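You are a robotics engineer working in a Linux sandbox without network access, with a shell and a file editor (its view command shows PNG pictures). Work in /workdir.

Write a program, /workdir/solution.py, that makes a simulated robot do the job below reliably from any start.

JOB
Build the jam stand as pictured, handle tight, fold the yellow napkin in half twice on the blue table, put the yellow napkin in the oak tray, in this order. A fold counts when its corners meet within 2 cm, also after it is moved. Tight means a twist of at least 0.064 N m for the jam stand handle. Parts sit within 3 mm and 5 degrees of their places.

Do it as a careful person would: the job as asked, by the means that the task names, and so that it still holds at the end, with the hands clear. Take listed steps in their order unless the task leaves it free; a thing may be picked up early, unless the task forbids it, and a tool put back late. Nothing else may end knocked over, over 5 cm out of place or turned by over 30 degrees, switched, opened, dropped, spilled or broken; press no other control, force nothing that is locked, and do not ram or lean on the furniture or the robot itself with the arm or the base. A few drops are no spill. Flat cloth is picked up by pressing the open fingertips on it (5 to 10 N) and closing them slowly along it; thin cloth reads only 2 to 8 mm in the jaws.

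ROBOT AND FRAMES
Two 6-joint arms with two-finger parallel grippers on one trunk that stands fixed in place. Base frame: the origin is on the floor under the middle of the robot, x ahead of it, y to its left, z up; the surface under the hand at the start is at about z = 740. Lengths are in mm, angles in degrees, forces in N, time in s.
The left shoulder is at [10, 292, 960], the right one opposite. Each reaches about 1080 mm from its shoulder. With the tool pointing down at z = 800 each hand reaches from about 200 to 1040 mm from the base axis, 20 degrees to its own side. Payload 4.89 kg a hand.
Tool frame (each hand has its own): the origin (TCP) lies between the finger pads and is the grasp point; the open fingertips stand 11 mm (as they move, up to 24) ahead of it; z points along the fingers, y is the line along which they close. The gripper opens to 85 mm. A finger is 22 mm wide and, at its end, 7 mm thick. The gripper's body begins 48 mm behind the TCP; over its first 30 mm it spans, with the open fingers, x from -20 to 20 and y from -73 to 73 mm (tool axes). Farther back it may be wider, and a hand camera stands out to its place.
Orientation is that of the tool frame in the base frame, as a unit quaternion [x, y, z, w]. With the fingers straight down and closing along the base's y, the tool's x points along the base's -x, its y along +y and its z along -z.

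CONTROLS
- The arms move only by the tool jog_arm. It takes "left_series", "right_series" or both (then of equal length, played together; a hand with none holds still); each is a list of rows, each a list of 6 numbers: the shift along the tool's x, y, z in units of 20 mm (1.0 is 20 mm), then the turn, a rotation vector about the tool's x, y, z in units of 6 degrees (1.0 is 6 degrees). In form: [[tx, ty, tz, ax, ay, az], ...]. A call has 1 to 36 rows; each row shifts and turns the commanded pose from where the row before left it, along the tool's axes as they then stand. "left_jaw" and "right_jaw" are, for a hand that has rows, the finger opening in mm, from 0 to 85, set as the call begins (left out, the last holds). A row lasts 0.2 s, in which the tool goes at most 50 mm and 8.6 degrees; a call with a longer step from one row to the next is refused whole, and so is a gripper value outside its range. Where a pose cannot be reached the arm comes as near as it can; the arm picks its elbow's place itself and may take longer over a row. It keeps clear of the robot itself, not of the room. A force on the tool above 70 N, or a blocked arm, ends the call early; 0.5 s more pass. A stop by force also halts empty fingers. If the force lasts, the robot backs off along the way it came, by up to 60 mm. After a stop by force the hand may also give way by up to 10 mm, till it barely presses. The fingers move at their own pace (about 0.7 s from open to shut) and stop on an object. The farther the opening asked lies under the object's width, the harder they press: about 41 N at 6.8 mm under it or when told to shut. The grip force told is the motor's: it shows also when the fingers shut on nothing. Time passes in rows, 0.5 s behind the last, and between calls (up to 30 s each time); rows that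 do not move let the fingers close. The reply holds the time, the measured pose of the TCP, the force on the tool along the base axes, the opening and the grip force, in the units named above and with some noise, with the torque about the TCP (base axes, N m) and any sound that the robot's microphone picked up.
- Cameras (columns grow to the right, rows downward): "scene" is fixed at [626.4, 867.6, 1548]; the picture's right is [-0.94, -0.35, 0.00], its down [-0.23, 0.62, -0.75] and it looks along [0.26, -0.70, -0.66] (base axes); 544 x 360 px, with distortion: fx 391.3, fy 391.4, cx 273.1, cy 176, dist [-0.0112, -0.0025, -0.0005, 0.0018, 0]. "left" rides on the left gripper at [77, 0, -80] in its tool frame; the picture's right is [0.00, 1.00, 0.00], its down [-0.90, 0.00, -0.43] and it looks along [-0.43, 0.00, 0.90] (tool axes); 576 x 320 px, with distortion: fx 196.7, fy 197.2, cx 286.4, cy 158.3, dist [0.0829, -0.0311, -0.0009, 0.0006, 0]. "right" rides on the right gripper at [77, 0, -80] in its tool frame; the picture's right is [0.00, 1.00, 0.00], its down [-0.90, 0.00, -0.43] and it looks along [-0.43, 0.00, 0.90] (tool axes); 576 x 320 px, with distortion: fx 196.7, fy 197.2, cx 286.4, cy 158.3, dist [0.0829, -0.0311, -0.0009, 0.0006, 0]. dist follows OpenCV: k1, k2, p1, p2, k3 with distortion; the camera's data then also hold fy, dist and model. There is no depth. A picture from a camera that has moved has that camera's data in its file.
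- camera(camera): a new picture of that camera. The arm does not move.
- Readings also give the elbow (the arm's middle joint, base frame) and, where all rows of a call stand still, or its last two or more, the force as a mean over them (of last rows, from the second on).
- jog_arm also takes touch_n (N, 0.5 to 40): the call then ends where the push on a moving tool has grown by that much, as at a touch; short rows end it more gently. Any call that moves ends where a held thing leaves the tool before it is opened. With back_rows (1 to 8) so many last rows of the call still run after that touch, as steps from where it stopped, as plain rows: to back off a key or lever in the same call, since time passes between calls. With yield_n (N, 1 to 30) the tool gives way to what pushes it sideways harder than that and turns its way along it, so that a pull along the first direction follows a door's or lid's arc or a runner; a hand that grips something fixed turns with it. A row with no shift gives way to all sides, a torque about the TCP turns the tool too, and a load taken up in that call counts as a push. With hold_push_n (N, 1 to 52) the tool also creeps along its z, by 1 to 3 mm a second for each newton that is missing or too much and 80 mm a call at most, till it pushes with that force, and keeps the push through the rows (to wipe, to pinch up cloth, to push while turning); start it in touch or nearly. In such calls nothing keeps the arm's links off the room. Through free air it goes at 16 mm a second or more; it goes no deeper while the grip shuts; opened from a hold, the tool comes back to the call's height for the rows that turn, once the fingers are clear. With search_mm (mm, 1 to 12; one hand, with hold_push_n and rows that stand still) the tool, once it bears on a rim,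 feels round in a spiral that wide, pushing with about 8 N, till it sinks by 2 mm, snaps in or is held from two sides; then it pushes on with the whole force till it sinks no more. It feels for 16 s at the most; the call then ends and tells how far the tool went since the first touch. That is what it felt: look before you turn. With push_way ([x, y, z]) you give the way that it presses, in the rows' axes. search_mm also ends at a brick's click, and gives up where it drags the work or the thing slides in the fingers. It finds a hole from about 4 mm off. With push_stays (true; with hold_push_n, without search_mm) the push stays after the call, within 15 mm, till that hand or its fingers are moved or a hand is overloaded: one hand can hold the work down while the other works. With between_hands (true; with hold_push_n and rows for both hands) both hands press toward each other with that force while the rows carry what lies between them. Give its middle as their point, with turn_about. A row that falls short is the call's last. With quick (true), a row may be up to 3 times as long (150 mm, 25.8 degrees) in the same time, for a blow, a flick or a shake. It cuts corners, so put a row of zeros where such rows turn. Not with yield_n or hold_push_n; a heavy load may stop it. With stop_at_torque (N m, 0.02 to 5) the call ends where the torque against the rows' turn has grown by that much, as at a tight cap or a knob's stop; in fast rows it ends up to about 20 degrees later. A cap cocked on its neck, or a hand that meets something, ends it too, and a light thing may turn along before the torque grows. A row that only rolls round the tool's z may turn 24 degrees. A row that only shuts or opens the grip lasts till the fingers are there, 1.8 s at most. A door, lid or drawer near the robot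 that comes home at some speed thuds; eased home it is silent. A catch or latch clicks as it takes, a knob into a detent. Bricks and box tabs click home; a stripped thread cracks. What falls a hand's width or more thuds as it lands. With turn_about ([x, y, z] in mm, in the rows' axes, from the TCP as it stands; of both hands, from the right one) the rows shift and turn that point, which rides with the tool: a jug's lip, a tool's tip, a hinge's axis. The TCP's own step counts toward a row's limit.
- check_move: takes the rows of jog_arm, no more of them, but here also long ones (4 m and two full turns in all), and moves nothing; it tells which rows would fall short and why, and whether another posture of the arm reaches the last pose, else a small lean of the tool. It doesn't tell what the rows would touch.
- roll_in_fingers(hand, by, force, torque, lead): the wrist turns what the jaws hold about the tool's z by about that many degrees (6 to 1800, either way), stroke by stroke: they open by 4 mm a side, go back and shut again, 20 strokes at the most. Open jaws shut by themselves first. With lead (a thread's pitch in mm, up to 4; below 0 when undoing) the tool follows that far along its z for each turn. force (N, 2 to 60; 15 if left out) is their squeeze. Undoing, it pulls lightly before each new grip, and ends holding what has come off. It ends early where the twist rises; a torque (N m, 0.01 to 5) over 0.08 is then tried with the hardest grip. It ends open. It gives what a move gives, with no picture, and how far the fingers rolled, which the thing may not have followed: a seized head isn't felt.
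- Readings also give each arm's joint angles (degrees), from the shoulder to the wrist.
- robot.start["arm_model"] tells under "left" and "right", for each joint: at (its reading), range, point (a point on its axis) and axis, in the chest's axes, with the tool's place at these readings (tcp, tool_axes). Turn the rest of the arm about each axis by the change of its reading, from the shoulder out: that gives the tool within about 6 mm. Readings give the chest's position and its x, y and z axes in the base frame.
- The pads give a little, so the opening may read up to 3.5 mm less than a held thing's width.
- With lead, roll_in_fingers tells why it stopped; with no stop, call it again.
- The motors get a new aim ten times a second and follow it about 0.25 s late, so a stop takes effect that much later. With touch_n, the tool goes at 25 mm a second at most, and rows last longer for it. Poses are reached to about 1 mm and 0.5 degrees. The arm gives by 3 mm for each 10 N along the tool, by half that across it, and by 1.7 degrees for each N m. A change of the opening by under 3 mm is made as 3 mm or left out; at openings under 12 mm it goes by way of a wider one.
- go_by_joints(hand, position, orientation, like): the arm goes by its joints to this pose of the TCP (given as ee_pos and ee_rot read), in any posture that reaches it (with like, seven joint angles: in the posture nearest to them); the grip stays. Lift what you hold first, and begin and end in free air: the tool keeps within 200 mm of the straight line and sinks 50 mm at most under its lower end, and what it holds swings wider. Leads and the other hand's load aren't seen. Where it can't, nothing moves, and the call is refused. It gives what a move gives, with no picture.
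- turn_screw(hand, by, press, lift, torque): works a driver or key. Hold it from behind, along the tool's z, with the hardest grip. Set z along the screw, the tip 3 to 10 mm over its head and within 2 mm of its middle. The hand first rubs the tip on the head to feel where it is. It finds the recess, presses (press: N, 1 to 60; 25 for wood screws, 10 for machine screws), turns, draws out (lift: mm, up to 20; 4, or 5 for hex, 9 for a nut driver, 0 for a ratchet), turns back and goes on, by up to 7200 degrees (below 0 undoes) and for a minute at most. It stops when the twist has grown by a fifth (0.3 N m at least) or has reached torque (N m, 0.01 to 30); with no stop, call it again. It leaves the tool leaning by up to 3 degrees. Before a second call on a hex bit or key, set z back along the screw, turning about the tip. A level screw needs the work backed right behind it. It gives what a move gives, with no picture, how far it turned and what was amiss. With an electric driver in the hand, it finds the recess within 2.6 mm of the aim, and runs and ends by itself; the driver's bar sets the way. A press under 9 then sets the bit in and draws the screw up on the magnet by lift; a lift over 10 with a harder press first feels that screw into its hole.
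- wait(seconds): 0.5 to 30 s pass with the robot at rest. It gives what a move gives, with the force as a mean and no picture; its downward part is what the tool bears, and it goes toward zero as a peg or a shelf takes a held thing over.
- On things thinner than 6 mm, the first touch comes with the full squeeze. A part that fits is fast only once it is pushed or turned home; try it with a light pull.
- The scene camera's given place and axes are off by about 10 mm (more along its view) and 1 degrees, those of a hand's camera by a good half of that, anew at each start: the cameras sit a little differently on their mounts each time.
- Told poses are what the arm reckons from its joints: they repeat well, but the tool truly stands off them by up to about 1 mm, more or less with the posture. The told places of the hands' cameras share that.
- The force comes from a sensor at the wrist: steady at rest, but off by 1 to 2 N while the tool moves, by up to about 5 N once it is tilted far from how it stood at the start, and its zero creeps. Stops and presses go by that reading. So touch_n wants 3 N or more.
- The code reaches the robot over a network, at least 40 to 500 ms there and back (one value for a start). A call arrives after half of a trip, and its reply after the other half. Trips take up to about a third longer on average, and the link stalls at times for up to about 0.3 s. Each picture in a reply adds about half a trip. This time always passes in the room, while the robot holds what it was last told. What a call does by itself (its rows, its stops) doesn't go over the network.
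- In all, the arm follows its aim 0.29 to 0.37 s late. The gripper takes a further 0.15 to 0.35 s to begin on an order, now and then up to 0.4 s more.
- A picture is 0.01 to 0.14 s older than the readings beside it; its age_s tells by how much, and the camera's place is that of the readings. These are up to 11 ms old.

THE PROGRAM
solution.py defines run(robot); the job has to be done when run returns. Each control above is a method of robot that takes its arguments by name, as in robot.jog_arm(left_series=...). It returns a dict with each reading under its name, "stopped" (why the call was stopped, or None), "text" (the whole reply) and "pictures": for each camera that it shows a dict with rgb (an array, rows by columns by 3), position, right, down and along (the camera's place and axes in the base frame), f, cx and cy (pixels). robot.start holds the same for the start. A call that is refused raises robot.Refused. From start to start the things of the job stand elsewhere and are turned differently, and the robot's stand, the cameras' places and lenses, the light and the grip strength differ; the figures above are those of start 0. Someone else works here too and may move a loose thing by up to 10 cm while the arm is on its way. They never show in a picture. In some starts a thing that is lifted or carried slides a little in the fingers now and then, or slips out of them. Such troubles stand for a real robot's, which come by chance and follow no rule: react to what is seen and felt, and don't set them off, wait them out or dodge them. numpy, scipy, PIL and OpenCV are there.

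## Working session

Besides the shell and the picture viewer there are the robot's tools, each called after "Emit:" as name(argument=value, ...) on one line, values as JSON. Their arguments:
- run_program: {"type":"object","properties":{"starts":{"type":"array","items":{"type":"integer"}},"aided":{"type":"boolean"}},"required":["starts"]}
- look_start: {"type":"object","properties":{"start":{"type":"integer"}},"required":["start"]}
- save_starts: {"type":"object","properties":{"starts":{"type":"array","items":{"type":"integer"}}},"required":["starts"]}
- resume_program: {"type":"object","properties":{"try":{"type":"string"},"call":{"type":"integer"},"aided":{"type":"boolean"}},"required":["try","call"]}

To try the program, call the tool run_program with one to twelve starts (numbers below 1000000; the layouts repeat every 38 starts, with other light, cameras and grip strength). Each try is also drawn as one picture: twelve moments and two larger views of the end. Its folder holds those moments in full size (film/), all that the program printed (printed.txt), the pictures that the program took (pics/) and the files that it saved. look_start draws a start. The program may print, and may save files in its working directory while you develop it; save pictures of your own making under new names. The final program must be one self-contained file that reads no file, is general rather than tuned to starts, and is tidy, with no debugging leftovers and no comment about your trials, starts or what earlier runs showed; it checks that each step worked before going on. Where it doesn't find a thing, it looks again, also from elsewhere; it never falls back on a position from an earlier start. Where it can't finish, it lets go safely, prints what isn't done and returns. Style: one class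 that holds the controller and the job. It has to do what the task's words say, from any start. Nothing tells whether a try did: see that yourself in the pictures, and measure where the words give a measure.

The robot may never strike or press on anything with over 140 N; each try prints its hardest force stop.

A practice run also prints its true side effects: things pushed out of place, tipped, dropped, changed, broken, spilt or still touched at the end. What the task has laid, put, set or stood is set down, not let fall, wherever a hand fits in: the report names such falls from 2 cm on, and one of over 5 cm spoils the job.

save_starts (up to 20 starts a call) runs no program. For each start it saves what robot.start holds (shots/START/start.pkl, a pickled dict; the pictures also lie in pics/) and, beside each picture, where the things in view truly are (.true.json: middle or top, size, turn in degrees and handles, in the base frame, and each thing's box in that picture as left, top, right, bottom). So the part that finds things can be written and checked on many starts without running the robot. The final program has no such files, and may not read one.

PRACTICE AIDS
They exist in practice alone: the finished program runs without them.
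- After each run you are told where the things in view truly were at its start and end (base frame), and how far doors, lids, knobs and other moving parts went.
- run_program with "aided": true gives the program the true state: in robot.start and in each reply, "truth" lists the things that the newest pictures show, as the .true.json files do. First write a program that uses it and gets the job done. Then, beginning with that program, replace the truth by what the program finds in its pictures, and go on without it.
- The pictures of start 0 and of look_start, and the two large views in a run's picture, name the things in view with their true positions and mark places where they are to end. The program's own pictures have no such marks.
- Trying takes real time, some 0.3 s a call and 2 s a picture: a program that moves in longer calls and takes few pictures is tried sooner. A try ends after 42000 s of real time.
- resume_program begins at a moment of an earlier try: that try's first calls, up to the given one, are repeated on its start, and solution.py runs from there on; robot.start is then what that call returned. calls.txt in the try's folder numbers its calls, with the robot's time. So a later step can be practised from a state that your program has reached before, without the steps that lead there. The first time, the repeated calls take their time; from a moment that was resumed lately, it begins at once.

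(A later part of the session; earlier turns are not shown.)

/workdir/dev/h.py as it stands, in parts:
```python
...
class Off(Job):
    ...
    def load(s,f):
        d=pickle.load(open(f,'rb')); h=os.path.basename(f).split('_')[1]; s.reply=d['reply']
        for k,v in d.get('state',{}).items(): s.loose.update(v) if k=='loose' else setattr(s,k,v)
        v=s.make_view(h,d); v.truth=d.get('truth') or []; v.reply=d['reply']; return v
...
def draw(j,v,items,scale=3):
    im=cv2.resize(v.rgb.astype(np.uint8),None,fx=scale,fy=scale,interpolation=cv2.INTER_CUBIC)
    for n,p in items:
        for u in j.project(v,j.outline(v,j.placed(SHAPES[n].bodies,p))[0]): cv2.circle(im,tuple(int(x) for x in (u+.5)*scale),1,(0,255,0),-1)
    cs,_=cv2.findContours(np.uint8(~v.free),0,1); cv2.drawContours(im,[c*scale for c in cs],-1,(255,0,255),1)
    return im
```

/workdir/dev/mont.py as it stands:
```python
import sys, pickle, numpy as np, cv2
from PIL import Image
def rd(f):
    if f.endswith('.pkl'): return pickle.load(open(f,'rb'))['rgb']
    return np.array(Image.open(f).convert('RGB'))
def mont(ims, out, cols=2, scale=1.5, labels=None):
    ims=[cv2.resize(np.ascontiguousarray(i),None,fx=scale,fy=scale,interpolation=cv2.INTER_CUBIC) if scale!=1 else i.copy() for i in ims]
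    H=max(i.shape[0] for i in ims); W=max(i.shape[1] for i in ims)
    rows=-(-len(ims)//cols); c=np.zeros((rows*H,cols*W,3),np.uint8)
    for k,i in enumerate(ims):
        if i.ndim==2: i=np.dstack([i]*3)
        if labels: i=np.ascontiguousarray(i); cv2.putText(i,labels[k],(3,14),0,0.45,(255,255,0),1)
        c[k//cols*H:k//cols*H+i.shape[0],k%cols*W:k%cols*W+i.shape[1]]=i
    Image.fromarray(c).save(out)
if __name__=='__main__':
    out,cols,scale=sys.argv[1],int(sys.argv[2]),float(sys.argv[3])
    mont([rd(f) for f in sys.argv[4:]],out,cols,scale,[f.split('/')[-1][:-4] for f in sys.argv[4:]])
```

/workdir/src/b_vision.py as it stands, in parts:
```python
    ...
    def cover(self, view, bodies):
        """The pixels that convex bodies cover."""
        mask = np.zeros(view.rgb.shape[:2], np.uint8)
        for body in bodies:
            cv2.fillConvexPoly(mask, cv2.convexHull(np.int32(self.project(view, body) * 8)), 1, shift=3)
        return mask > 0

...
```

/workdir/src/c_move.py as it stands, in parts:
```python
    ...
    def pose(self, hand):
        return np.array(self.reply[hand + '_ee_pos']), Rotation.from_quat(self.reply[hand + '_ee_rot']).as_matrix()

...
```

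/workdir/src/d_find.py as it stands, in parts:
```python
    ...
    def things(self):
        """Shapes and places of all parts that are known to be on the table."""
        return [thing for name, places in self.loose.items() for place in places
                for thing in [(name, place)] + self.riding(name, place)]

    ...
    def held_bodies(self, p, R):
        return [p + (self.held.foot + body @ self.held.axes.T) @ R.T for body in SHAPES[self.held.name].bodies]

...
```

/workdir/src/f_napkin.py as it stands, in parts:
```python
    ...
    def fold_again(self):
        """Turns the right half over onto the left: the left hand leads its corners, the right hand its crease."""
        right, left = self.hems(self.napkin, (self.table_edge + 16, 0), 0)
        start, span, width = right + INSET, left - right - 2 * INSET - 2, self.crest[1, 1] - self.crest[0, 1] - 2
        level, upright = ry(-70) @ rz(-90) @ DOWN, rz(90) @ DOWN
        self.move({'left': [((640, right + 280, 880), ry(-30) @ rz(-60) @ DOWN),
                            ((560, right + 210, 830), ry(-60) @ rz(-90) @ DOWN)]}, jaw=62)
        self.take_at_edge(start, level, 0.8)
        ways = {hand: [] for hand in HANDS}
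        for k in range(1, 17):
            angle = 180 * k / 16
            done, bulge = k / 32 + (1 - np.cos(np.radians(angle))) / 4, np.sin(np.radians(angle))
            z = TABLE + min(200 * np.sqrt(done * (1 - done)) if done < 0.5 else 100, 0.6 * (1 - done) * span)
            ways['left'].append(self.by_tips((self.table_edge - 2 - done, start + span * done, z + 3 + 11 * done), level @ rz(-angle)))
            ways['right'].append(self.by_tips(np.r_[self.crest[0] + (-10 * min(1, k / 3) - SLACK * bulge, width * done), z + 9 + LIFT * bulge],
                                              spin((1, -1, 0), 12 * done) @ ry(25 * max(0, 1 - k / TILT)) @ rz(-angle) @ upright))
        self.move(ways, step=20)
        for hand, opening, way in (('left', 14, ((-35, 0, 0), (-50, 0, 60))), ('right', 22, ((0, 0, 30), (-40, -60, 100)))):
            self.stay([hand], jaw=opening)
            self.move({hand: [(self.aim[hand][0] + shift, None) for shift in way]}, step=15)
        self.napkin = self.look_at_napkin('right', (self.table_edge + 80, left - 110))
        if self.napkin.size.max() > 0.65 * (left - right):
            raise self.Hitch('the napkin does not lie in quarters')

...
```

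View /workdir/view/a.png

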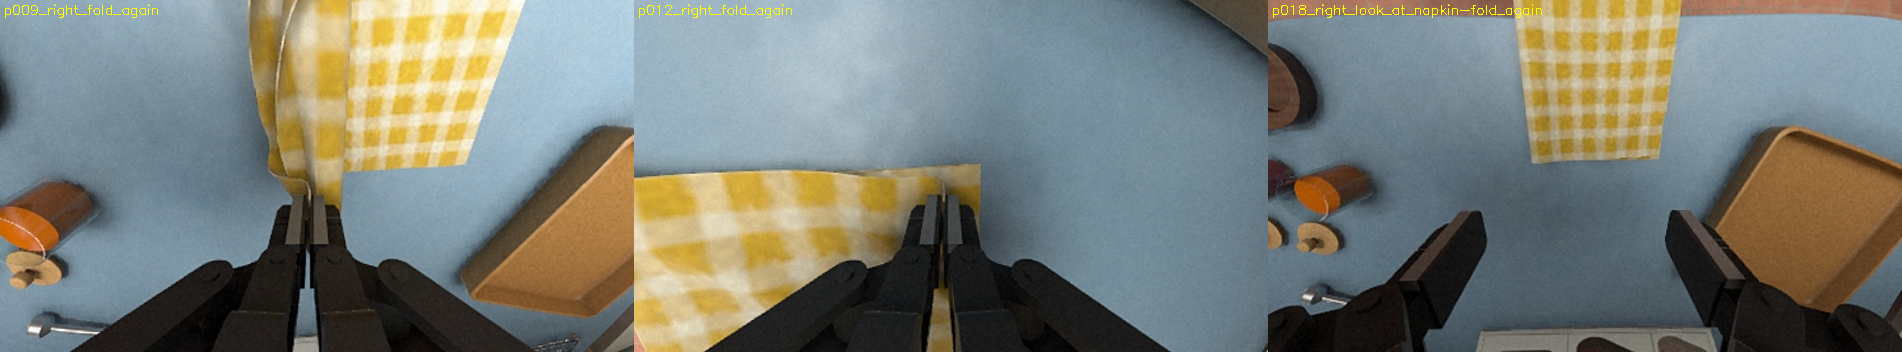

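```bash
cd /workdir
sed -i 's/- SLACK \* bulge/- 17 * bulge/; s/+ LIFT \* bulge/+ 14 * bulge/; s/1 - k \/ TILT/1 - k \/ 5/' src/f_napkin.py
for s in 53 54 55 56 57 58 59 60 61 62 77 78; do echo "== $s $(grep END runs/021_start$s/log.txt)"; grep -E "HITCH|FAILED|left the tool" runs/021_start$s/log.txt | cut -c1-170; done; grep -vE "calibrate|CLOTH" runs/021_start58/log.txt | head -50 | cut -c1-170
```

```text
== 53 END 534.7
== 54 END 508.6
HITCH Hitch('the lid is not in the jaws')
HITCH Hitch('the spoon has slipped out')
HITCH Hitch('the fingers did not get round the spoon')
HITCH Hitch('not found: base')
HITCH Hitch('not found: base')
HITCH Hitch('not found: base')
HITCH Hitch('not found: base')
== 55 END 478.3
== 56 END 65.5
HITCH Hitch('the right camera could not be calibrated on the napkin')
== 57 END 539.0
21 R 50.0 take_lying<stand_handle [993.3, -283.4, 815.8] F [-1.9, 0.3, -0.3] w 0.0 26.9 stopped in row 5 (right hand): the held thing left the tool; the commanded pose is
HITCH Hitch('stopped in row 5 (right hand): the held thing left the tool; the commanded pose is now the measured one')
== 58 END 308.0
HITCH Hitch('the base does not stay in its place')
HITCH Hitch('the base does not stay in its place')
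HITCH Hitch('the base does not stay in its place')
HITCH Hitch('the base does not stay in its place')
== 59 END 478.7
== 60 END 455.4
== 61 END 813.0
125 R 340.1 travel<bring<fit_part [652.3, -301.2, 890.9] F [0.4, 0.2, 0.3] w 13.3 0.2 stopped in row 23 (right hand): the held thing left the tool; the commanded pose is 
HITCH Hitch('stopped in row 23 (right hand): the held thing left the tool; the commanded pose is now the measured one')
HITCH Hitch('not found: spoon')
HITCH Hitch('not found: spoon')
HITCH Hitch('not found: base, spoon')
HITCH Hitch('not found: spoon')
HITCH Hitch('not found: spoon')
HITCH Hitch('not found: base, spoon')
HITCH Hitch('not found: spoon')
HITCH Hitch('not found: spoon')
HITCH Hitch('not found: spoon')
HITCH Hitch('not found: spoon')
== 62 END 533.1
== 77 END 488.1
== 78 END 565.4
HITCH Hitch('the raspberry is not in the jaws')
   MOUNT [ 2.8  8.3  5.9 -0.6  0.2 -0.7]
14 R 22.7 travel<survey [810.7, -340.9, 1009.5] F [-0.43, -0.58, -0.98] w 85.3 0.1  
15 LOOK right survey
   FIT handle [ 678.  -304.3  762.     5.5] moved [ 4.9 -1.8  0.  -0. ] sight 0.71 match 0.26 off [-321.   -16.3] yaw -65.5 z [728.0, 774.0] tilt 87
   SITS base ('handle', (0, 0, 22)) False
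   FIT marmalade [ 670.  -249.1  753.     5.5] moved [ 2.   0.7 -0.  -0. ] sight 0.87 match 0.35 off [-120.   -35.1] yaw -3.5 z [740.0, 800.0] tilt 0
   SITS base ('marmalade', (0, 53, 13)) False
   FIT raspberry [ 680.7 -363.7  753.     5.5] moved [ 2.6 -8.4  0.  -0. ] sight 1.00 match 0.26 off [-100.3  -50.7] yaw 3.5 z [740.0, 800.0] tilt 0
   SITS base ('raspberry', (0, -53, 13)) False
   FIT lid [ 668.  -255.5  807.     5.5] moved [-0.  -5.8 -0.   0. ] sight 0.62 match 0.16 off [-209.    31.5] yaw 11.5 z [740.0, 769.0] tilt 0
   SITS base ('lid', (0, 53, 67)) False
   FIT lid [ 679.9 -353.7  807.     5.5] moved [ 1.9  1.6 -0.  -0. ] sight 0.79 match 0.24 off [-188.1   14.3] yaw 11.5 z [740.0, 769.0] tilt 0
   SITS base ('lid', (0, -53, 67)) False
   AT base [ 673.  -302.5  740.     5.5] off [-1.   1.5] yaw -0.5 z [740.0, 771.0] tilt 0
   AT block [ 848.2 -450.6  740.   -17.4] off [-0.8  0.4] yaw -0.4 z [740.0, 762.0] tilt 0
   AT lying handle [ 998.5 -286.3  740.  -114.5] off [-0.5  1.7] yaw -5.5 z [728.0, 774.0] tilt 87
   AT marmalade [ 789.7 -211.8  740.     0. ] off [-0.3  2.2] yaw -9.0 z [740.0, 800.0] tilt 0
   AT raspberry [ 780.9 -311.6  740.     0. ] off [-0.1  1.4] yaw -2.0 z [740.0, 800.0] tilt 0
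   AT lid [ 876.4 -286.3  740.    -0. ] off [-0.6  0.7] yaw 6.0 z [740.0, 769.0] tilt 0
   AT lid [ 866.9 -367.2  740.    -0. ] off [-1.1  0.8] yaw 6.0 z [740.0, 769.0] tilt 0
   PLAN handle [ 998.5 -286.3  740.  -114.5] True 0 0
16 R 38.2 travel<take_lying<stand_handle [984.0, -318.6, 844.4] F [0.64, -0.21, -1.68] w 60.5 0.0  
17 LOOK right confirm<take_lying<stand_handle
   FIT lying handle [ 998.4 -287.5  740.  -114.1] moved [-0.1 -1.2  0.   0.4] sight 1.00 match 0.81 off [-0.6  0.5] yaw -5.1 z [728.0, 774.0] tilt 87
   PLAN handle [ 998.4 -287.5  740.  -114.1] True 0 0
18 R 40.1 take_lying<stand_handle [989.0, -309.1, 794.5] F [0.7, -0.1, -1.3] w 20.4 0.1  
19 R 43.6 take_lying<stand_handle [992.2, -302.0, 766.3] F [-0.8, -1.1, -1.0] w 20.4 0.2 stopped in row 15 (right hand): the force on the tool changed by as much as was a
20 R 45.2 grip<take_lying<stand_handle [992.2, -302.0, 766.5] F [-0.87, -1.14, -1.15] w 9.9 33.9  
21 R 46.9 take_lying<stand_handle [987.4, -313.4, 814.4] F [0.1, -1.1, -2.3] w 9.9 33.8  
22 R 52.9 travel<bring<stand_handle [658.3, -303.6, 871.4] F [2.7, -1.0, -2.4] w 9.9 33.8  
23 LOOK right confirm<bring<stand_handle
   FIT base [ 674.6 -302.3  740.     5.8] moved [1.6 0.2 0.  0.3] sight 0.14 match 1.00 off [0.6 1.7] yaw -0.2 z [740.0, 771.0] tilt 0
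24 R 54.7 find_base_again<bring<stand_handle [659.6, -303.6, 999.9] F [2.9, -1.0, -2.2] w 9.9 33.6  
25 R 58.0 travel<find_base_again<bring [783.0, -302.4, 1020.1] F [-0.15, -0.44, -1.57] w 9.5 33.4  
26 LOOK right find_base_again<bring<stand_handle
27 R 60.7 travel<find_base_again<bring [782.4, -402.7, 1020.0] F [0.05, -1.07, -2.06] w 9.5 33.7  
28 LOOK right find_base_again<bring<stand_handle
29 R 64.7 travel<bring<stand_handle [660.1, -303.8, 871.3] F [2.2, -1.19, -1.64] w 9.5 34.1  
30 LOOK right confirm<bring<stand_handle
   FIT base [ 674.8 -302.4  740.     5.6] moved [ 1.5  0.2  0.  -0.3] sight 0.14 match 1.00 off [0.8 1.6] yaw -0.4 z [740.0, 771.0] tilt 0
31 R 66.5 find_base_again<bring<stand_handle [660.4, -304.3, 999.7] F [2.5, -1.4, -3.2] w 9.5 33.9  
32 R 69.8 travel<find_base_again<bring [784.0, -301.8, 1019.9] F [-0.49, -0.55, -1.58] w 9.5 34.0  
33 LOOK right find_base_again<bring<stand_handle
34 R 72.5 travel<find_base_again<bring [783.3, -403.2, 1020.1] F [0.69, -0.72, -1.6] w 9.5 33.7  
35 LOOK right find_base_again<bring<stand_handle
HITCH Hitch('the base does not stay in its place')
36 R 77.4 travel<put_back<recover [991.1, -302.5, 795.6] F [0.48, -0.64, -2.3] w 9.5 34.0  
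37 R 78.7 touch_down<put_back<recover [992.7, -301.9, 788.7] F [0.6, -1.3, -2.1] w 9.5 34.4  
38 R 82.3 touch_down<put_back<recover [992.3, -302.2, 766.6] F [0.6, -0.3, -1.5] w 9.5 34.0 stopped in row 15 (right hand): the force on the tool changed by as much as wa
   TOUCH 0.1
```

```bash
cd /workdir; for f in runs/0{09,19,21}_*/log.txt; do n=$(grep -cE "left the tool|slipped|not in the jaws|no longer|met something" $f); [ $n -gt 0 ] && { echo "== $f"; grep -B2 -A1 -E "left the tool|slipped out|not in the jaws|no longer|met something" $f | grep -v -E "FIT|LOOK|^--" | cut -c1-165 | head -12; }; done
```

```text
== runs/009_start14/log.txt
R  err [-0.6  0.8  0.1] 0.5 t 168.5 [792.4, -216.2, 797.1] F [0.1, -0.5, -0.5] T [0.05, -0.02, 0.03] w 72.2 0.0  
R grip err [-0.5  0.7 -0.3] 0.5 t 170.4 [792.5, -216.3, 796.7] F [-0.14, -0.54, -0.35] T [0.09, -0.08, 0.02] w 56.2 44.1  
R  err [59.7 33.4 78.7] 0.5 t 172.5 [729.3, -252.1, 899.7] F [-0.5, -0.9, -0.1] T [0.11, -0.08, 0.0] w 44.9 0.1 stopped in row 7 (right hand): the held thing left th
   T {'name': 'marmalade pot', 'centre': [811.0, -213.0, 770.0], 'yaw': -101.0, 'tilt': 0, 'foot_top_z': [740.0, 800.0]}
== runs/009_start24/log.txt
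R  err [-0.1 -0.4 -3. ] 0.4 t 295.0 [851.9, -469.4, 849.0] F [-0.2, 0.2, -0.1] T [-0.04, -0.03, 0.01] w 40.0 0.0  
R grip err [-0.1  0.   0.2] 0.3 t 297.0 [851.8, -469.4, 849.2] F [-0.22, 0.22, 0.18] T [-0.06, -0.03, 0.02] w 23.5 31.8  
R  err [-0.4 -0.2  0.9] 0.4 t 301.3 [645.2, -266.1, 870.9] F [0.06, 0.28, -0.71] T [0.02, -0.01, 0.03] w 12.7 0.1 stopped in row 19 (right hand): the held thing left
   T {'name': 'jam spoon', 'centre': [739.0, -219.0, 746.0], 'yaw': 166.0, 'tilt': 90, 'foot_top_z': [740.0, 752.0]}
== runs/019_start38/log.txt
166 R 404.8 take_standing<fit_round [828.8, -197.2, 797.8] F [0.2, 0.1, 0.2] w 72.0 0.1  
167 R 406.8 grip<take_standing<fit_round [828.6, -197.2, 797.9] F [-0.4, -0.02, 0.6] w 56.0 36.1  
168 R 409.1 travel<bring<fit_round [811.8, -201.4, 953.7] F [0.2, 0.2, -0.2] w 45.1 0.1 stopped in row 7 (right hand): the held thing left the tool; the commanded po
HITCH Hitch('stopped in row 7 (right hand): the held thing left the tool; the commanded pose is now the measured one')
169 R 410.6 recover [812.1, -201.5, 978.9] F [-0.1, -0.2, -0.5] w 45.1 0.0  
== runs/019_start40/log.txt
197 R 452.4 take_standing<fit_round [887.1, -235.0, 779.3] F [-0.3, -0.3, 0.5] w 35.7 0.1  
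198 R 454.3 grip<take_standing<fit_round [887.1, -235.0, 779.3] F [-0.14, -0.23, 0.43] w 6.6 0.1  
HITCH Hitch('the lid is not in the jaws')
199 R 455.7 recover [886.9, -234.9, 804.4] F [0.2, -0.4, -0.7] w 6.6 0.0  
== runs/019_start41/log.txt
120 R 308.3 take_standing<fit_round [803.6, -329.1, 797.8] F [-0.4, -0.3, 0.0] w 72.0 0.0  
121 R 310.3 grip<take_standing<fit_round [803.6, -329.0, 798.0] F [-0.54, -0.17, 0.07] w 55.6 38.0  
122 R 312.3 travel<bring<fit_round [803.4, -329.3, 940.9] F [-0.5, -0.3, -0.9] w 44.8 0.0 stopped in row 6 (right hand): the held thing left the tool; the commanded 
HITCH Hitch('stopped in row 6 (right hand): the held thing left the tool; the commanded pose is now the measured one')
123 R 313.7 recover [803.5, -329.0, 966.2] F [-0.1, 0.1, -0.8] w 44.8 0.0  
318 L 681.1 take_at_edge<fold_again [578.4, -138.7, 751.5] F [3.2, -1.5, 2.1] w 3.2 38.0  
319 L 682.1 take_at_edge<fold_again [578.4, -138.7, 751.5] F [3.18, -1.54, 2.17] w 3.2 38.0  
320 L 684.2 fold_again [577.5, -96.6, 818.4] F [3.2, -1.5, 1.3] w 3.2 38.2 stopped in row 7 (right hand): the held thing left the tool; the commanded pose is now the
320 R 684.2 fold_again [746.6, -93.6, 838.0] F [0.2, -0.5, -0.8] w 0.4 0.1 stopped in row 7 (right hand): the held thing left the tool; the commanded pose is now the
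FAILED Traceback (most recent call last):
  File "solution.py", line 428, in jog
    raise self.Hitch(stop)
== runs/019_start45/log.txt
20 R 39.3 grip<take_lying<stand_handle [1001.0, -248.3, 767.4] F [-0.58, -0.05, 0.43] w 10.0 40.9  
21 R 41.2 take_lying<stand_handle [991.9, -264.5, 835.5] F [-0.1, 0.6, -0.7] w 10.0 40.5  
22 R 42.7 travel<bring<stand_handle [976.0, -265.1, 894.7] F [0.0, -0.4, -0.9] w 0.0 30.3 stopped in row 4 (right hand): the held thing left the tool; the commanded 
HITCH Hitch('stopped in row 4 (right hand): the held thing left the tool; the commanded pose is now the measured one')
23 R 43.9 recover [975.9, -264.6, 920.2] F [-0.5, -0.2, -0.5] w 0.0 30.1  
== runs/019_start47/log.txt
HITCH Hitch('the raspberry is no longer where it was')
77 R 229.4 recover [786.2, -315.1, 882.6] F [0.7, -0.2, -1.2] w 72.6 0.0  
241 L 543.7 take_at_edge<fold_again [577.9, -141.6, 751.5] F [0.0, -2.8, 1.0] w 1.5 41.3  
242 L 544.6 take_at_edge<fold_again [577.8, -141.6, 751.3] F [0.23, -2.74, 1.09] w 1.5 40.8  
243 L 547.0 fold_again [577.5, -81.7, 829.4] F [-1.8, -2.9, -1.3] w 1.5 41.0 stopped in row 8 (right hand): the held thing left the tool; the commanded pose is now t
243 R 547.0 fold_again [744.9, -79.4, 849.3] F [1.3, 0.3, -1.1] w 0.0 0.1 stopped in row 8 (right hand): the held thing left the tool; the commanded pose is now the 
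FAILED Traceback (most recent call last):
  File "solution.py", line 428, in jog
    raise self.Hitch(stop)
<run_path>.Job.Hitch: stopped in row 8 (right hand): the held thing left the tool; the commanded pose is now the measured one

== runs/021_start54/log.txt
85 R 248.3 take_standing<fit_part [918.3, -396.5, 779.3] F [-0.2, -1.1, -0.2] w 34.8 0.0  
86 R 250.2 grip<take_standing<fit_part [918.3, -396.5, 779.3] F [-0.19, -0.77, -0.37] w 5.6 0.1  
HITCH Hitch('the lid is not in the jaws')
87 R 251.9 withdraw<recover [918.3, -396.5, 779.3] F [-0.21, -0.77, -0.41] w 19.6 0.1  
129 R 327.4 touch_down<seat<fit_part [715.1, -276.0, 870.2] F [0.2, 0.0, -1.0] w 22.0 34.2  
130 R 328.9 touch_down<seat<fit_part [715.3, -275.9, 867.0] F [0.2, -0.1, -0.4] w 10.4 0.0 stopped in row 5 (right hand): the force on the tool changed by as much as
HITCH Hitch('the spoon has slipped out')
131 R 330.3 withdraw<recover [715.3, -275.9, 867.0] F [0.0, -0.28, -0.44] w 24.4 0.0  
== runs/021_start57/log.txt
19 R 46.0 take_lying<stand_handle [998.4, -270.5, 767.7] F [-2.2, 0.5, 1.0] w 20.5 0.1 stopped in row 14 (right hand): the force on the tool changed by as much as wa
20 R 48.1 grip<take_lying<stand_handle [998.4, -270.5, 767.7] F [-2.28, 0.23, 0.58] w 9.6 35.5  
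21 R 50.0 take_lying<stand_handle [993.3, -283.4, 815.8] F [-1.9, 0.3, -0.3] w 0.0 26.9 stopped in row 5 (right hand): the held thing left the tool; the commanded po
HITCH Hitch('stopped in row 5 (right hand): the held thing left the tool; the commanded pose is now the measured one')
22 R 52.0 withdraw<recover [993.3, -283.3, 815.7] F [-2.04, 0.29, -0.3] w 14.1 0.2  
== runs/021_start61/log.txt
123 R 331.6 take_standing<fit_part [949.0, -438.6, 852.7] F [0.6, 0.8, 0.8] w 40.0 0.2  
124 R 333.6 grip<take_standing<fit_part [948.9, -438.5, 852.8] F [0.63, 0.64, 0.91] w 23.6 40.0  
125 R 340.1 travel<bring<fit_part [652.3, -301.2, 890.9] F [0.4, 0.2, 0.3] w 13.3 0.2 stopped in row 23 (right hand): the held thing left the tool; the commanded pos
HITCH Hitch('stopped in row 23 (right hand): the held thing left the tool; the commanded pose is now the measured one')
126 R 341.9 withdraw<recover [652.2, -301.2, 890.7] F [0.26, 0.09, 0.48] w 27.3 0.1  ['heard: thud']
== runs/021_start78/log.txt
80 R 285.7 take_standing<fit_part [794.1, -316.2, 797.1] F [0.4, 0.2, 1.2] w 72.0 0.0  
81 R 287.6 grip<take_standing<fit_part [794.2, -316.1, 797.1] F [0.47, -0.32, 1.35] w 45.2 0.1  
HITCH Hitch('the raspberry is not in the jaws')
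82 R 289.2 withdraw<recover [794.2, -316.1, 797.1] F [0.46, -0.39, 1.39] w 59.2 0.0  
```

```bash
cd /workdir; cd dev; cat > v21.py <<'E'
from h import *
from mont import mont
ims=[]
for f in sys.argv[1:]:
    j=Off(); v=j.load(f); im=draw(j,v,j.things(),2)
    if j.held:
        cs,_=cv2.findContours(np.uint8(j.cover(v,j.held_bodies(*j.pose('right')))),0,1); cv2.drawContours(im,[c*2 for c in cs],-1,(255,255,0),1)
    ims.append(im)
mont(ims,'../view/a.png',2 if len(ims)<7 else 3,0.8 if len(ims)<7 else 0.56,[f.split('/')[-2][4:]+' '+f.split('/')[-1][:-4] for f in sys.argv[1:]])
E
python v21.py ../runs/021_start58/p023* ../runs/021_start58/p026* ../runs/021_start59/p023* ../runs/021_start60/p023*; grep -h -A1 "LOOK right confirm<bring" ../runs/021_*/log.txt | grep FIT | sed 's/.*sight/sight/' | cut -c1-50 | sort | awk '{print $2}' | uniq -c | tr '\n' ' '
```

```text
      8 0.14       2 0.19       1 0.20       3 0.21       1 0.22       1 0.23       1 0.26       1 0.29       9 0.42      10 0.43      13 0.44      13 0.45       5 0.46       1 0.47       4 0.48       4 0.49 Traceback (most recent call last):
  File "/workdir/dev/v21.py", line 5, in <module>
    j=Off(); v=j.load(f); im=draw(j,v,j.things(),2)
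               ~~~~~~^^^
  File "/workdir/dev/h.py", line 13, in load
    d=pickle.load(open(f,'rb')); h=os.path.basename(f).split('_')[1]; s.reply=d['reply']
                  ~~~~^^^^^^^^
FileNotFoundError: [Errno 2] No such file or directory: '../runs/021_start60/p023*'
```

View /workdir/view/a.png

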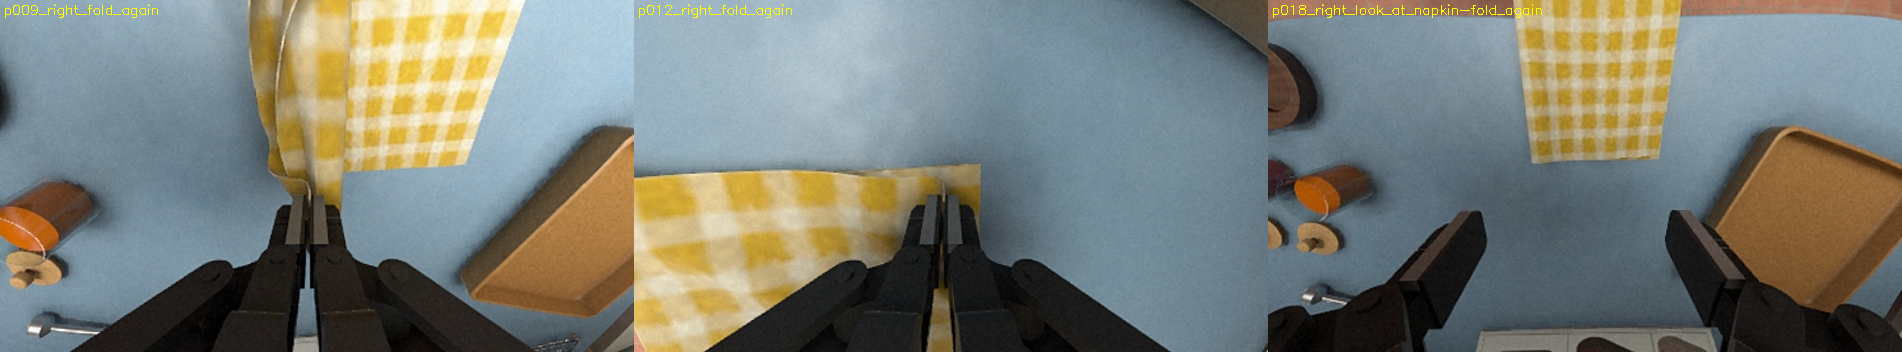

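```bash
cd /workdir; for s in 54 57 61; do echo "== $s"; awk '/FIT block/{c++} c>=1' runs/021_start$s/log.txt | grep -vE "   AT |LOOK" | head -34 | cut -c1-160; done
```

```text
== 54
   FIT block [ 744.8 -441.6  740.    15.1] moved [ 1.1  1.5 -0.   0.1] sight 0.72 match 0.90 off [1.8 1.4] yaw 0.1 z [740.0, 762.0] tilt 0
111 R 300.7 take_standing<fit_part [719.8, -448.3, 852.1] F [0.2, -0.5, -0.1] w 40.4 0.0  
112 R 302.6 grip<take_standing<fit_part [719.8, -448.4, 852.3] F [0.29, -0.6, -0.08] w 23.6 41.4  
113 R 305.8 travel<bring<fit_part [715.2, -273.8, 889.8] F [0.56, 0.05, -1.31] w 22.4 36.3  
   FIT base [ 683.4 -271.9  740.    -2.9] moved [ 0.1 -0.5  0.   0.2] sight 0.42 match 1.00 off [0.4 1.1] yaw 0.1 z [740.0, 771.0] tilt 0
115 R 307.4 touch_down<seat<fit_part [715.7, -273.8, 876.4] F [-0.3, -0.3, -0.4] w 22.4 35.9  
116 R 309.6 touch_down<seat<fit_part [715.9, -273.9, 867.5] F [-0.7, -0.4, 0.0] w 22.4 35.8 stopped in row 8 (right hand): the force on the tool changed by as m
   TOUCH 15.2
117 R 310.9 touch_down<seat<fit_part [714.3, -273.2, 869.5] F [0.0, -0.3, -0.8] w 22.4 35.8  
118 R 312.3 touch_down<seat<fit_part [714.4, -273.4, 867.5] F [-0.3, -0.5, -0.4] w 22.4 35.5 stopped in row 4 (right hand): the force on the tool changed by as 
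   TOUCH 15.2
119 R 313.6 touch_down<seat<fit_part [714.9, -275.1, 869.7] F [-0.6, -0.3, -0.8] w 22.0 36.2  
120 R 315.0 touch_down<seat<fit_part [714.8, -275.6, 867.5] F [-0.1, 0.1, 0.2] w 22.0 36.2 stopped in row 4 (right hand): the force on the tool changed by as mu
   TOUCH 15.2
121 R 316.3 touch_down<seat<fit_part [716.0, -271.7, 869.9] F [-0.1, -0.8, -1.1] w 22.0 35.3  
122 R 317.8 touch_down<seat<fit_part [716.1, -271.9, 867.2] F [0.4, -0.8, -0.3] w 22.0 35.4 stopped in row 4 (right hand): the force on the tool changed by as m
   TOUCH 14.9
123 R 319.0 touch_down<seat<fit_part [712.9, -275.2, 870.3] F [0.4, 0.0, -1.1] w 22.0 35.5  
124 R 320.5 touch_down<seat<fit_part [712.9, -275.0, 867.6] F [0.0, -0.2, 0.1] w 22.0 35.3 stopped in row 5 (right hand): the force on the tool changed by as mu
   TOUCH 15.3
125 R 321.8 touch_down<seat<fit_part [718.5, -275.3, 870.3] F [-0.3, -0.5, -0.8] w 22.0 35.1  
126 R 323.3 touch_down<seat<fit_part [717.9, -275.0, 867.4] F [0.5, -0.2, 0.2] w 22.0 34.6 stopped in row 5 (right hand): the force on the tool changed by as mu
   TOUCH 15.1
127 R 324.6 touch_down<seat<fit_part [713.8, -272.1, 870.0] F [-0.3, -0.7, -1.2] w 22.0 34.5  
128 R 326.1 touch_down<seat<fit_part [714.2, -272.3, 867.1] F [0.1, -0.4, 0.0] w 22.0 34.3 stopped in row 5 (right hand): the force on the tool changed by as mu
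   TOUCH 14.8
129 R 327.4 touch_down<seat<fit_part [715.1, -276.0, 870.2] F [0.2, 0.0, -1.0] w 22.0 34.2  
130 R 328.9 touch_down<seat<fit_part [715.3, -275.9, 867.0] F [0.2, -0.1, -0.4] w 10.4 0.0 stopped in row 5 (right hand): the force on the tool changed by as mu
HITCH Hitch('the spoon has slipped out')
131 R 330.3 withdraw<recover [715.3, -275.9, 867.0] F [0.0, -0.28, -0.44] w 24.4 0.0  
132 R 332.4 withdraw<recover [714.6, -277.0, 1000.0] F [0.1, -0.5, -1.3] w 24.4 0.1  
133 R 333.7 withdraw<recover [579.5, -329.9, 1040.3] F [0.2, 0.1, -0.5] w 24.4 0.0  
134 R 337.0 travel<survey [810.1, -338.7, 1008.5] F [0.02, -0.25, -0.47] w 85.2 0.1  
   FIT spoon [ 718.9 -449.6  746.    14.8] moved [0. 0. 0. 0.] sight 1.00 match 0.00 off [-50.1 -12.6] yaw -0.2 z [746.0, 862.0] tilt 0
== 57
   FIT block [ 792.8 -445.6  740.    -0.3] moved [ 1.1  0.2 -0.   0.1] sight 0.70 match 0.89 off [-1.2 -0.6] yaw -0.3 z [740.0, 762.0] tilt 0
125 R 347.3 take_standing<fit_part [767.5, -445.2, 852.0] F [-0.3, 0.2, -0.7] w 40.3 0.0  
126 R 349.2 grip<take_standing<fit_part [767.5, -445.2, 852.1] F [-0.21, 0.22, -0.24] w 23.7 34.8  
127 R 352.1 travel<bring<fit_part [717.9, -311.6, 888.9] F [-0.26, 0.64, -0.57] w 22.7 31.4  
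   FIT base [ 684.2 -309.2  740.    -3.1] moved [-0.4  0.1  0.   0.1] sight 0.42 match 1.00 off [-0.8 -0.2] yaw -0.1 z [740.0, 771.0] tilt 0
129 R 354.0 touch_down<seat<fit_part [717.8, -311.7, 875.1] F [-0.4, 0.5, 0.3] w 22.7 31.2  
130 R 357.9 touch_down<seat<fit_part [718.0, -311.0, 851.3] F [0.0, -0.1, 0.1] w 22.4 31.0 stopped in row 16 (right hand): the force on the tool changed by as m
   TOUCH -0.8
131 R 360.0 release<fit_part [718.0, -311.0, 851.3] F [0.03, -0.12, -0.54] w 38.1 0.1  
132 R 361.8 release<fit_part [717.7, -311.1, 911.7] F [0.4, 0.2, -1.2] w 38.1 0.1  
   FIT spoon [ 716.3 -311.1  746.    -3.2] moved [0. 0. 0. 0.] sight 0.00 match 0.00 off [-0.7  0.9] yaw 15.8 z [746.0, 862.0] tilt 0
   SITS base ('spoon', (32, 0, 6)) False
134 R 365.1 travel<survey [810.9, -340.5, 1009.5] F [0.69, 0.01, -0.3] w 85.1 0.0  
   FIT spoon [ 715.5 -312.   746.    -3.2] moved [-0.8 -1.  -0.  -0. ] sight 1.00 match 0.38 off [-1.5 -0. ] yaw 15.8 z [746.0, 862.0] tilt 0
   SITS base ('spoon', (32, 0, 6)) False
   FIT spoon [ 652.4 -307.6  746.    -3.2] moved [0. 0. 0. 0.] sight 0.00 match 0.00 off [-64.6   4.4] yaw 15.8 z [746.0, 862.0] tilt 0
   SITS base ('spoon', (-32, 0, 6)) False
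   FIT spoon [ 766.3 -445.9  746.    -0.4] moved [0. 0. 0. 0.] sight 1.00 match 0.00 off [-53.7   0.1] yaw -0.4 z [746.0, 862.0] tilt 0
   SITS block ('spoon', (-26, 0, 6)) False
136 R 370.8 travel<survey [907.6, -400.0, 1017.0] F [0.0, 0.7, -0.03] w 85.1 0.1  
   FIT spoon [ 716.3 -311.1  746.    -3.2] moved [0. 0. 0. 0.] sight 0.00 match 0.00 off [-0.7  0.9] yaw 15.8 z [746.0, 862.0] tilt 0
   SITS base ('spoon', (32, 0, 6)) False
   FIT spoon [ 652.4 -307.6  746.    -3.2] moved [0. 0. 0. 0.] sight 0.00 match 0.00 off [-64.6   4.4] yaw 15.8 z [746.0, 862.0] tilt 0
   SITS base ('spoon', (-32, 0, 6)) False
   FIT spoon [ 767.1 -445.7  746.    -0.1] moved [0. 0. 0. 0.] sight 0.00 match 0.00 off [-52.9   0.3] yaw -0.1 z [746.0, 862.0] tilt 0
   SITS block ('spoon', (-26, 0, 6)) False
138 R 376.2 travel<survey [785.0, -499.8, 1010.6] F [0.0, 0.44, -1.02] w 85.1 0.0  
   FIT spoon [ 715.8 -313.5  746.    -3.1] moved [ 0.2 -2.2 -0.  -0. ] sight 1.00 match 0.28 off [-1.2 -1.5] yaw 15.9 z [746.0, 862.0] tilt 0
   SITS base ('spoon', (32, 0, 6)) False
   FIT spoon [ 655.6 -307.9  746.    -3.1] moved [ 4.  -0.1 -0.   0. ] sight 0.91 match 0.06 off [-61.4   4.1] yaw 15.9 z [746.0, 862.0] tilt 0
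   SITS base ('spoon', (-32, 0, 6)) False
   FIT spoon [ 766.3 -445.2  746.    -0.3] moved [0. 0. 0. 0.] sight 1.00 match 0.00 off [-53.7   0.8] yaw -0.3 z [746.0, 862.0] tilt 0
   SITS block ('spoon', (-26, 0, 6)) False
140 R 382.8 travel<survey [889.1, -199.6, 1016.6] F [-0.33, 0.74, 0.54] w 85.1 0.1  
== 61
   FIT block [ 924.8 -449.2  740.    23.3] moved [ 1.9 -0.4  0.   0.2] sight 0.71 match 0.91 off [-0.2  0.8] yaw 0.3 z [740.0, 762.0] tilt 0
106 R 299.9 take_standing<fit_part [900.9, -459.2, 852.3] F [0.9, 0.2, -0.4] w 40.0 0.0  
107 R 301.8 grip<take_standing<fit_part [900.9, -459.3, 852.3] F [0.77, 0.37, 0.04] w 23.6 40.8  
108 R 305.5 travel<bring<fit_part [714.3, -297.7, 889.9] F [0.4, 0.28, -0.34] w 23.6 40.5  
   FIT base [ 683.6 -299.7  740.     4.1] moved [ 0.6  0.1 -0.  -0.3] sight 0.42 match 1.00 off [-1.4  0.3] yaw 0.1 z [740.0, 771.0] tilt 0
110 R 307.4 touch_down<seat<fit_part [715.8, -297.9, 876.6] F [0.7, 0.3, 0.0] w 23.6 40.7  
111 R 309.7 touch_down<seat<fit_part [715.8, -297.6, 865.9] F [0.2, 0.5, 0.2] w 23.6 40.5 stopped in row 9 (right hand): the force on the tool changed by as muc
   TOUCH 13.6
112 R 311.1 touch_down<seat<fit_part [714.0, -298.4, 869.1] F [0.3, 0.0, -0.2] w 23.6 40.6  
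113 R 312.5 touch_down<seat<fit_part [714.0, -298.2, 868.5] F [0.8, -0.2, 0.6] w 23.6 40.7 stopped in row 3 (right hand): the force on the tool changed by as mu
   TOUCH 16.2
114 R 313.9 touch_down<seat<fit_part [715.9, -296.9, 871.0] F [0.7, 0.0, -0.3] w 23.6 40.3  
115 R 317.2 touch_down<seat<fit_part [716.0, -296.7, 852.4] F [0.1, -0.2, 1.0] w 23.6 40.4 stopped in row 13 (right hand): the force on the tool changed by as m
   TOUCH 0.1
116 R 319.0 release<fit_part [715.4, -296.4, 852.4] F [0.32, 0.1, 0.1] w 38.1 0.0  
117 R 320.9 release<fit_part [715.9, -296.9, 912.3] F [0.9, 0.0, -0.6] w 38.1 0.0  
   FIT spoon [ 715.2 -297.4  746.     4.3] moved [ 0.  0.  0. -0.] sight 0.00 match 0.00 off [-1.8 -0.4] yaw -0.7 z [746.0, 862.0] tilt 1
   SITS base ('spoon', (32, 0, 6)) False
119 R 324.2 travel<survey [809.9, -341.3, 1009.9] F [0.43, -0.19, -0.15] w 85.2 0.1  
   FIT spoon [ 714.2 -296.4  746.     4.3] moved [-1.  1. -0.  0.] sight 1.00 match 0.87 off [-2.8  0.6] yaw -0.7 z [746.0, 862.0] tilt 1
   SITS base ('spoon', (32, 0, 6)) True
121 R 327.7 travel<take_standing<fit_part [945.7, -438.8, 911.7] F [0.55, 0.05, -0.11] w 40.0 0.1  
   FIT block [ 924.  -449.   740.    23.3] moved [ 1.3  0.2  0.  -0.1] sight 0.92 match 0.94 off [-1.  1.] yaw 0.3 z [740.0, 762.0] tilt 0
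123 R 331.6 take_standing<fit_part [949.0, -438.6, 852.7] F [0.6, 0.8, 0.8] w 40.0 0.2  
124 R 333.6 grip<take_standing<fit_part [948.9, -438.5, 852.8] F [0.63, 0.64, 0.91] w 23.6 40.0  
125 R 340.1 travel<bring<fit_part [652.3, -301.2, 890.9] F [0.4, 0.2, 0.3] w 13.3 0.2 stopped in row 23 (right hand): the held thing left the tool; the commande
HITCH Hitch('stopped in row 23 (right hand): the held thing left the tool; the commanded pose is now the measured one')
126 R 341.9 withdraw<recover [652.2, -301.2, 890.7] F [0.26, 0.09, 0.48] w 27.3 0.1  ['heard: thud']
127 R 344.0 withdraw<recover [649.6, -301.2, 1000.3] F [1.3, 0.0, -0.8] w 27.3 0.2  
128 R 345.2 withdraw<recover [579.9, -329.7, 1040.1] F [1.1, -0.1, -0.5] w 27.3 0.0  
129 R 348.8 travel<survey [809.7, -340.5, 1007.8] F [0.89, -0.12, -0.06] w 84.9 0.1  
   FIT spoon [ 899.3 -459.6  746.    23.6] moved [0. 0. 0. 0.] sight 0.00 match 0.00 off [ 182.3 -161.6] yaw 18.6 z [746.0, 862.0] tilt 0
   SITS block ('spoon', (-26, 0, 6)) False
   FIT spoon [ 946.9 -438.8  746.    23.6] moved [0. 0. 0. 0.] sight 0.24 match 0.00 off [ 229.9 -140.8] yaw 18.6 z [746.0, 862.0] tilt 0
```

```bash
cd /workdir/dev; python v21.py ../runs/021_start58/p023* ../runs/021_start58/p026* $(ls ../runs/021_start54/*confirm-bring-fit_part* | tail -1)  $(ls ../runs/021_start54/*confirm-take_standing* | tail -1) $(ls ../runs/021_start55/*confirm-bring-fit_part* | tail -2)
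```

```text
(no output)
```

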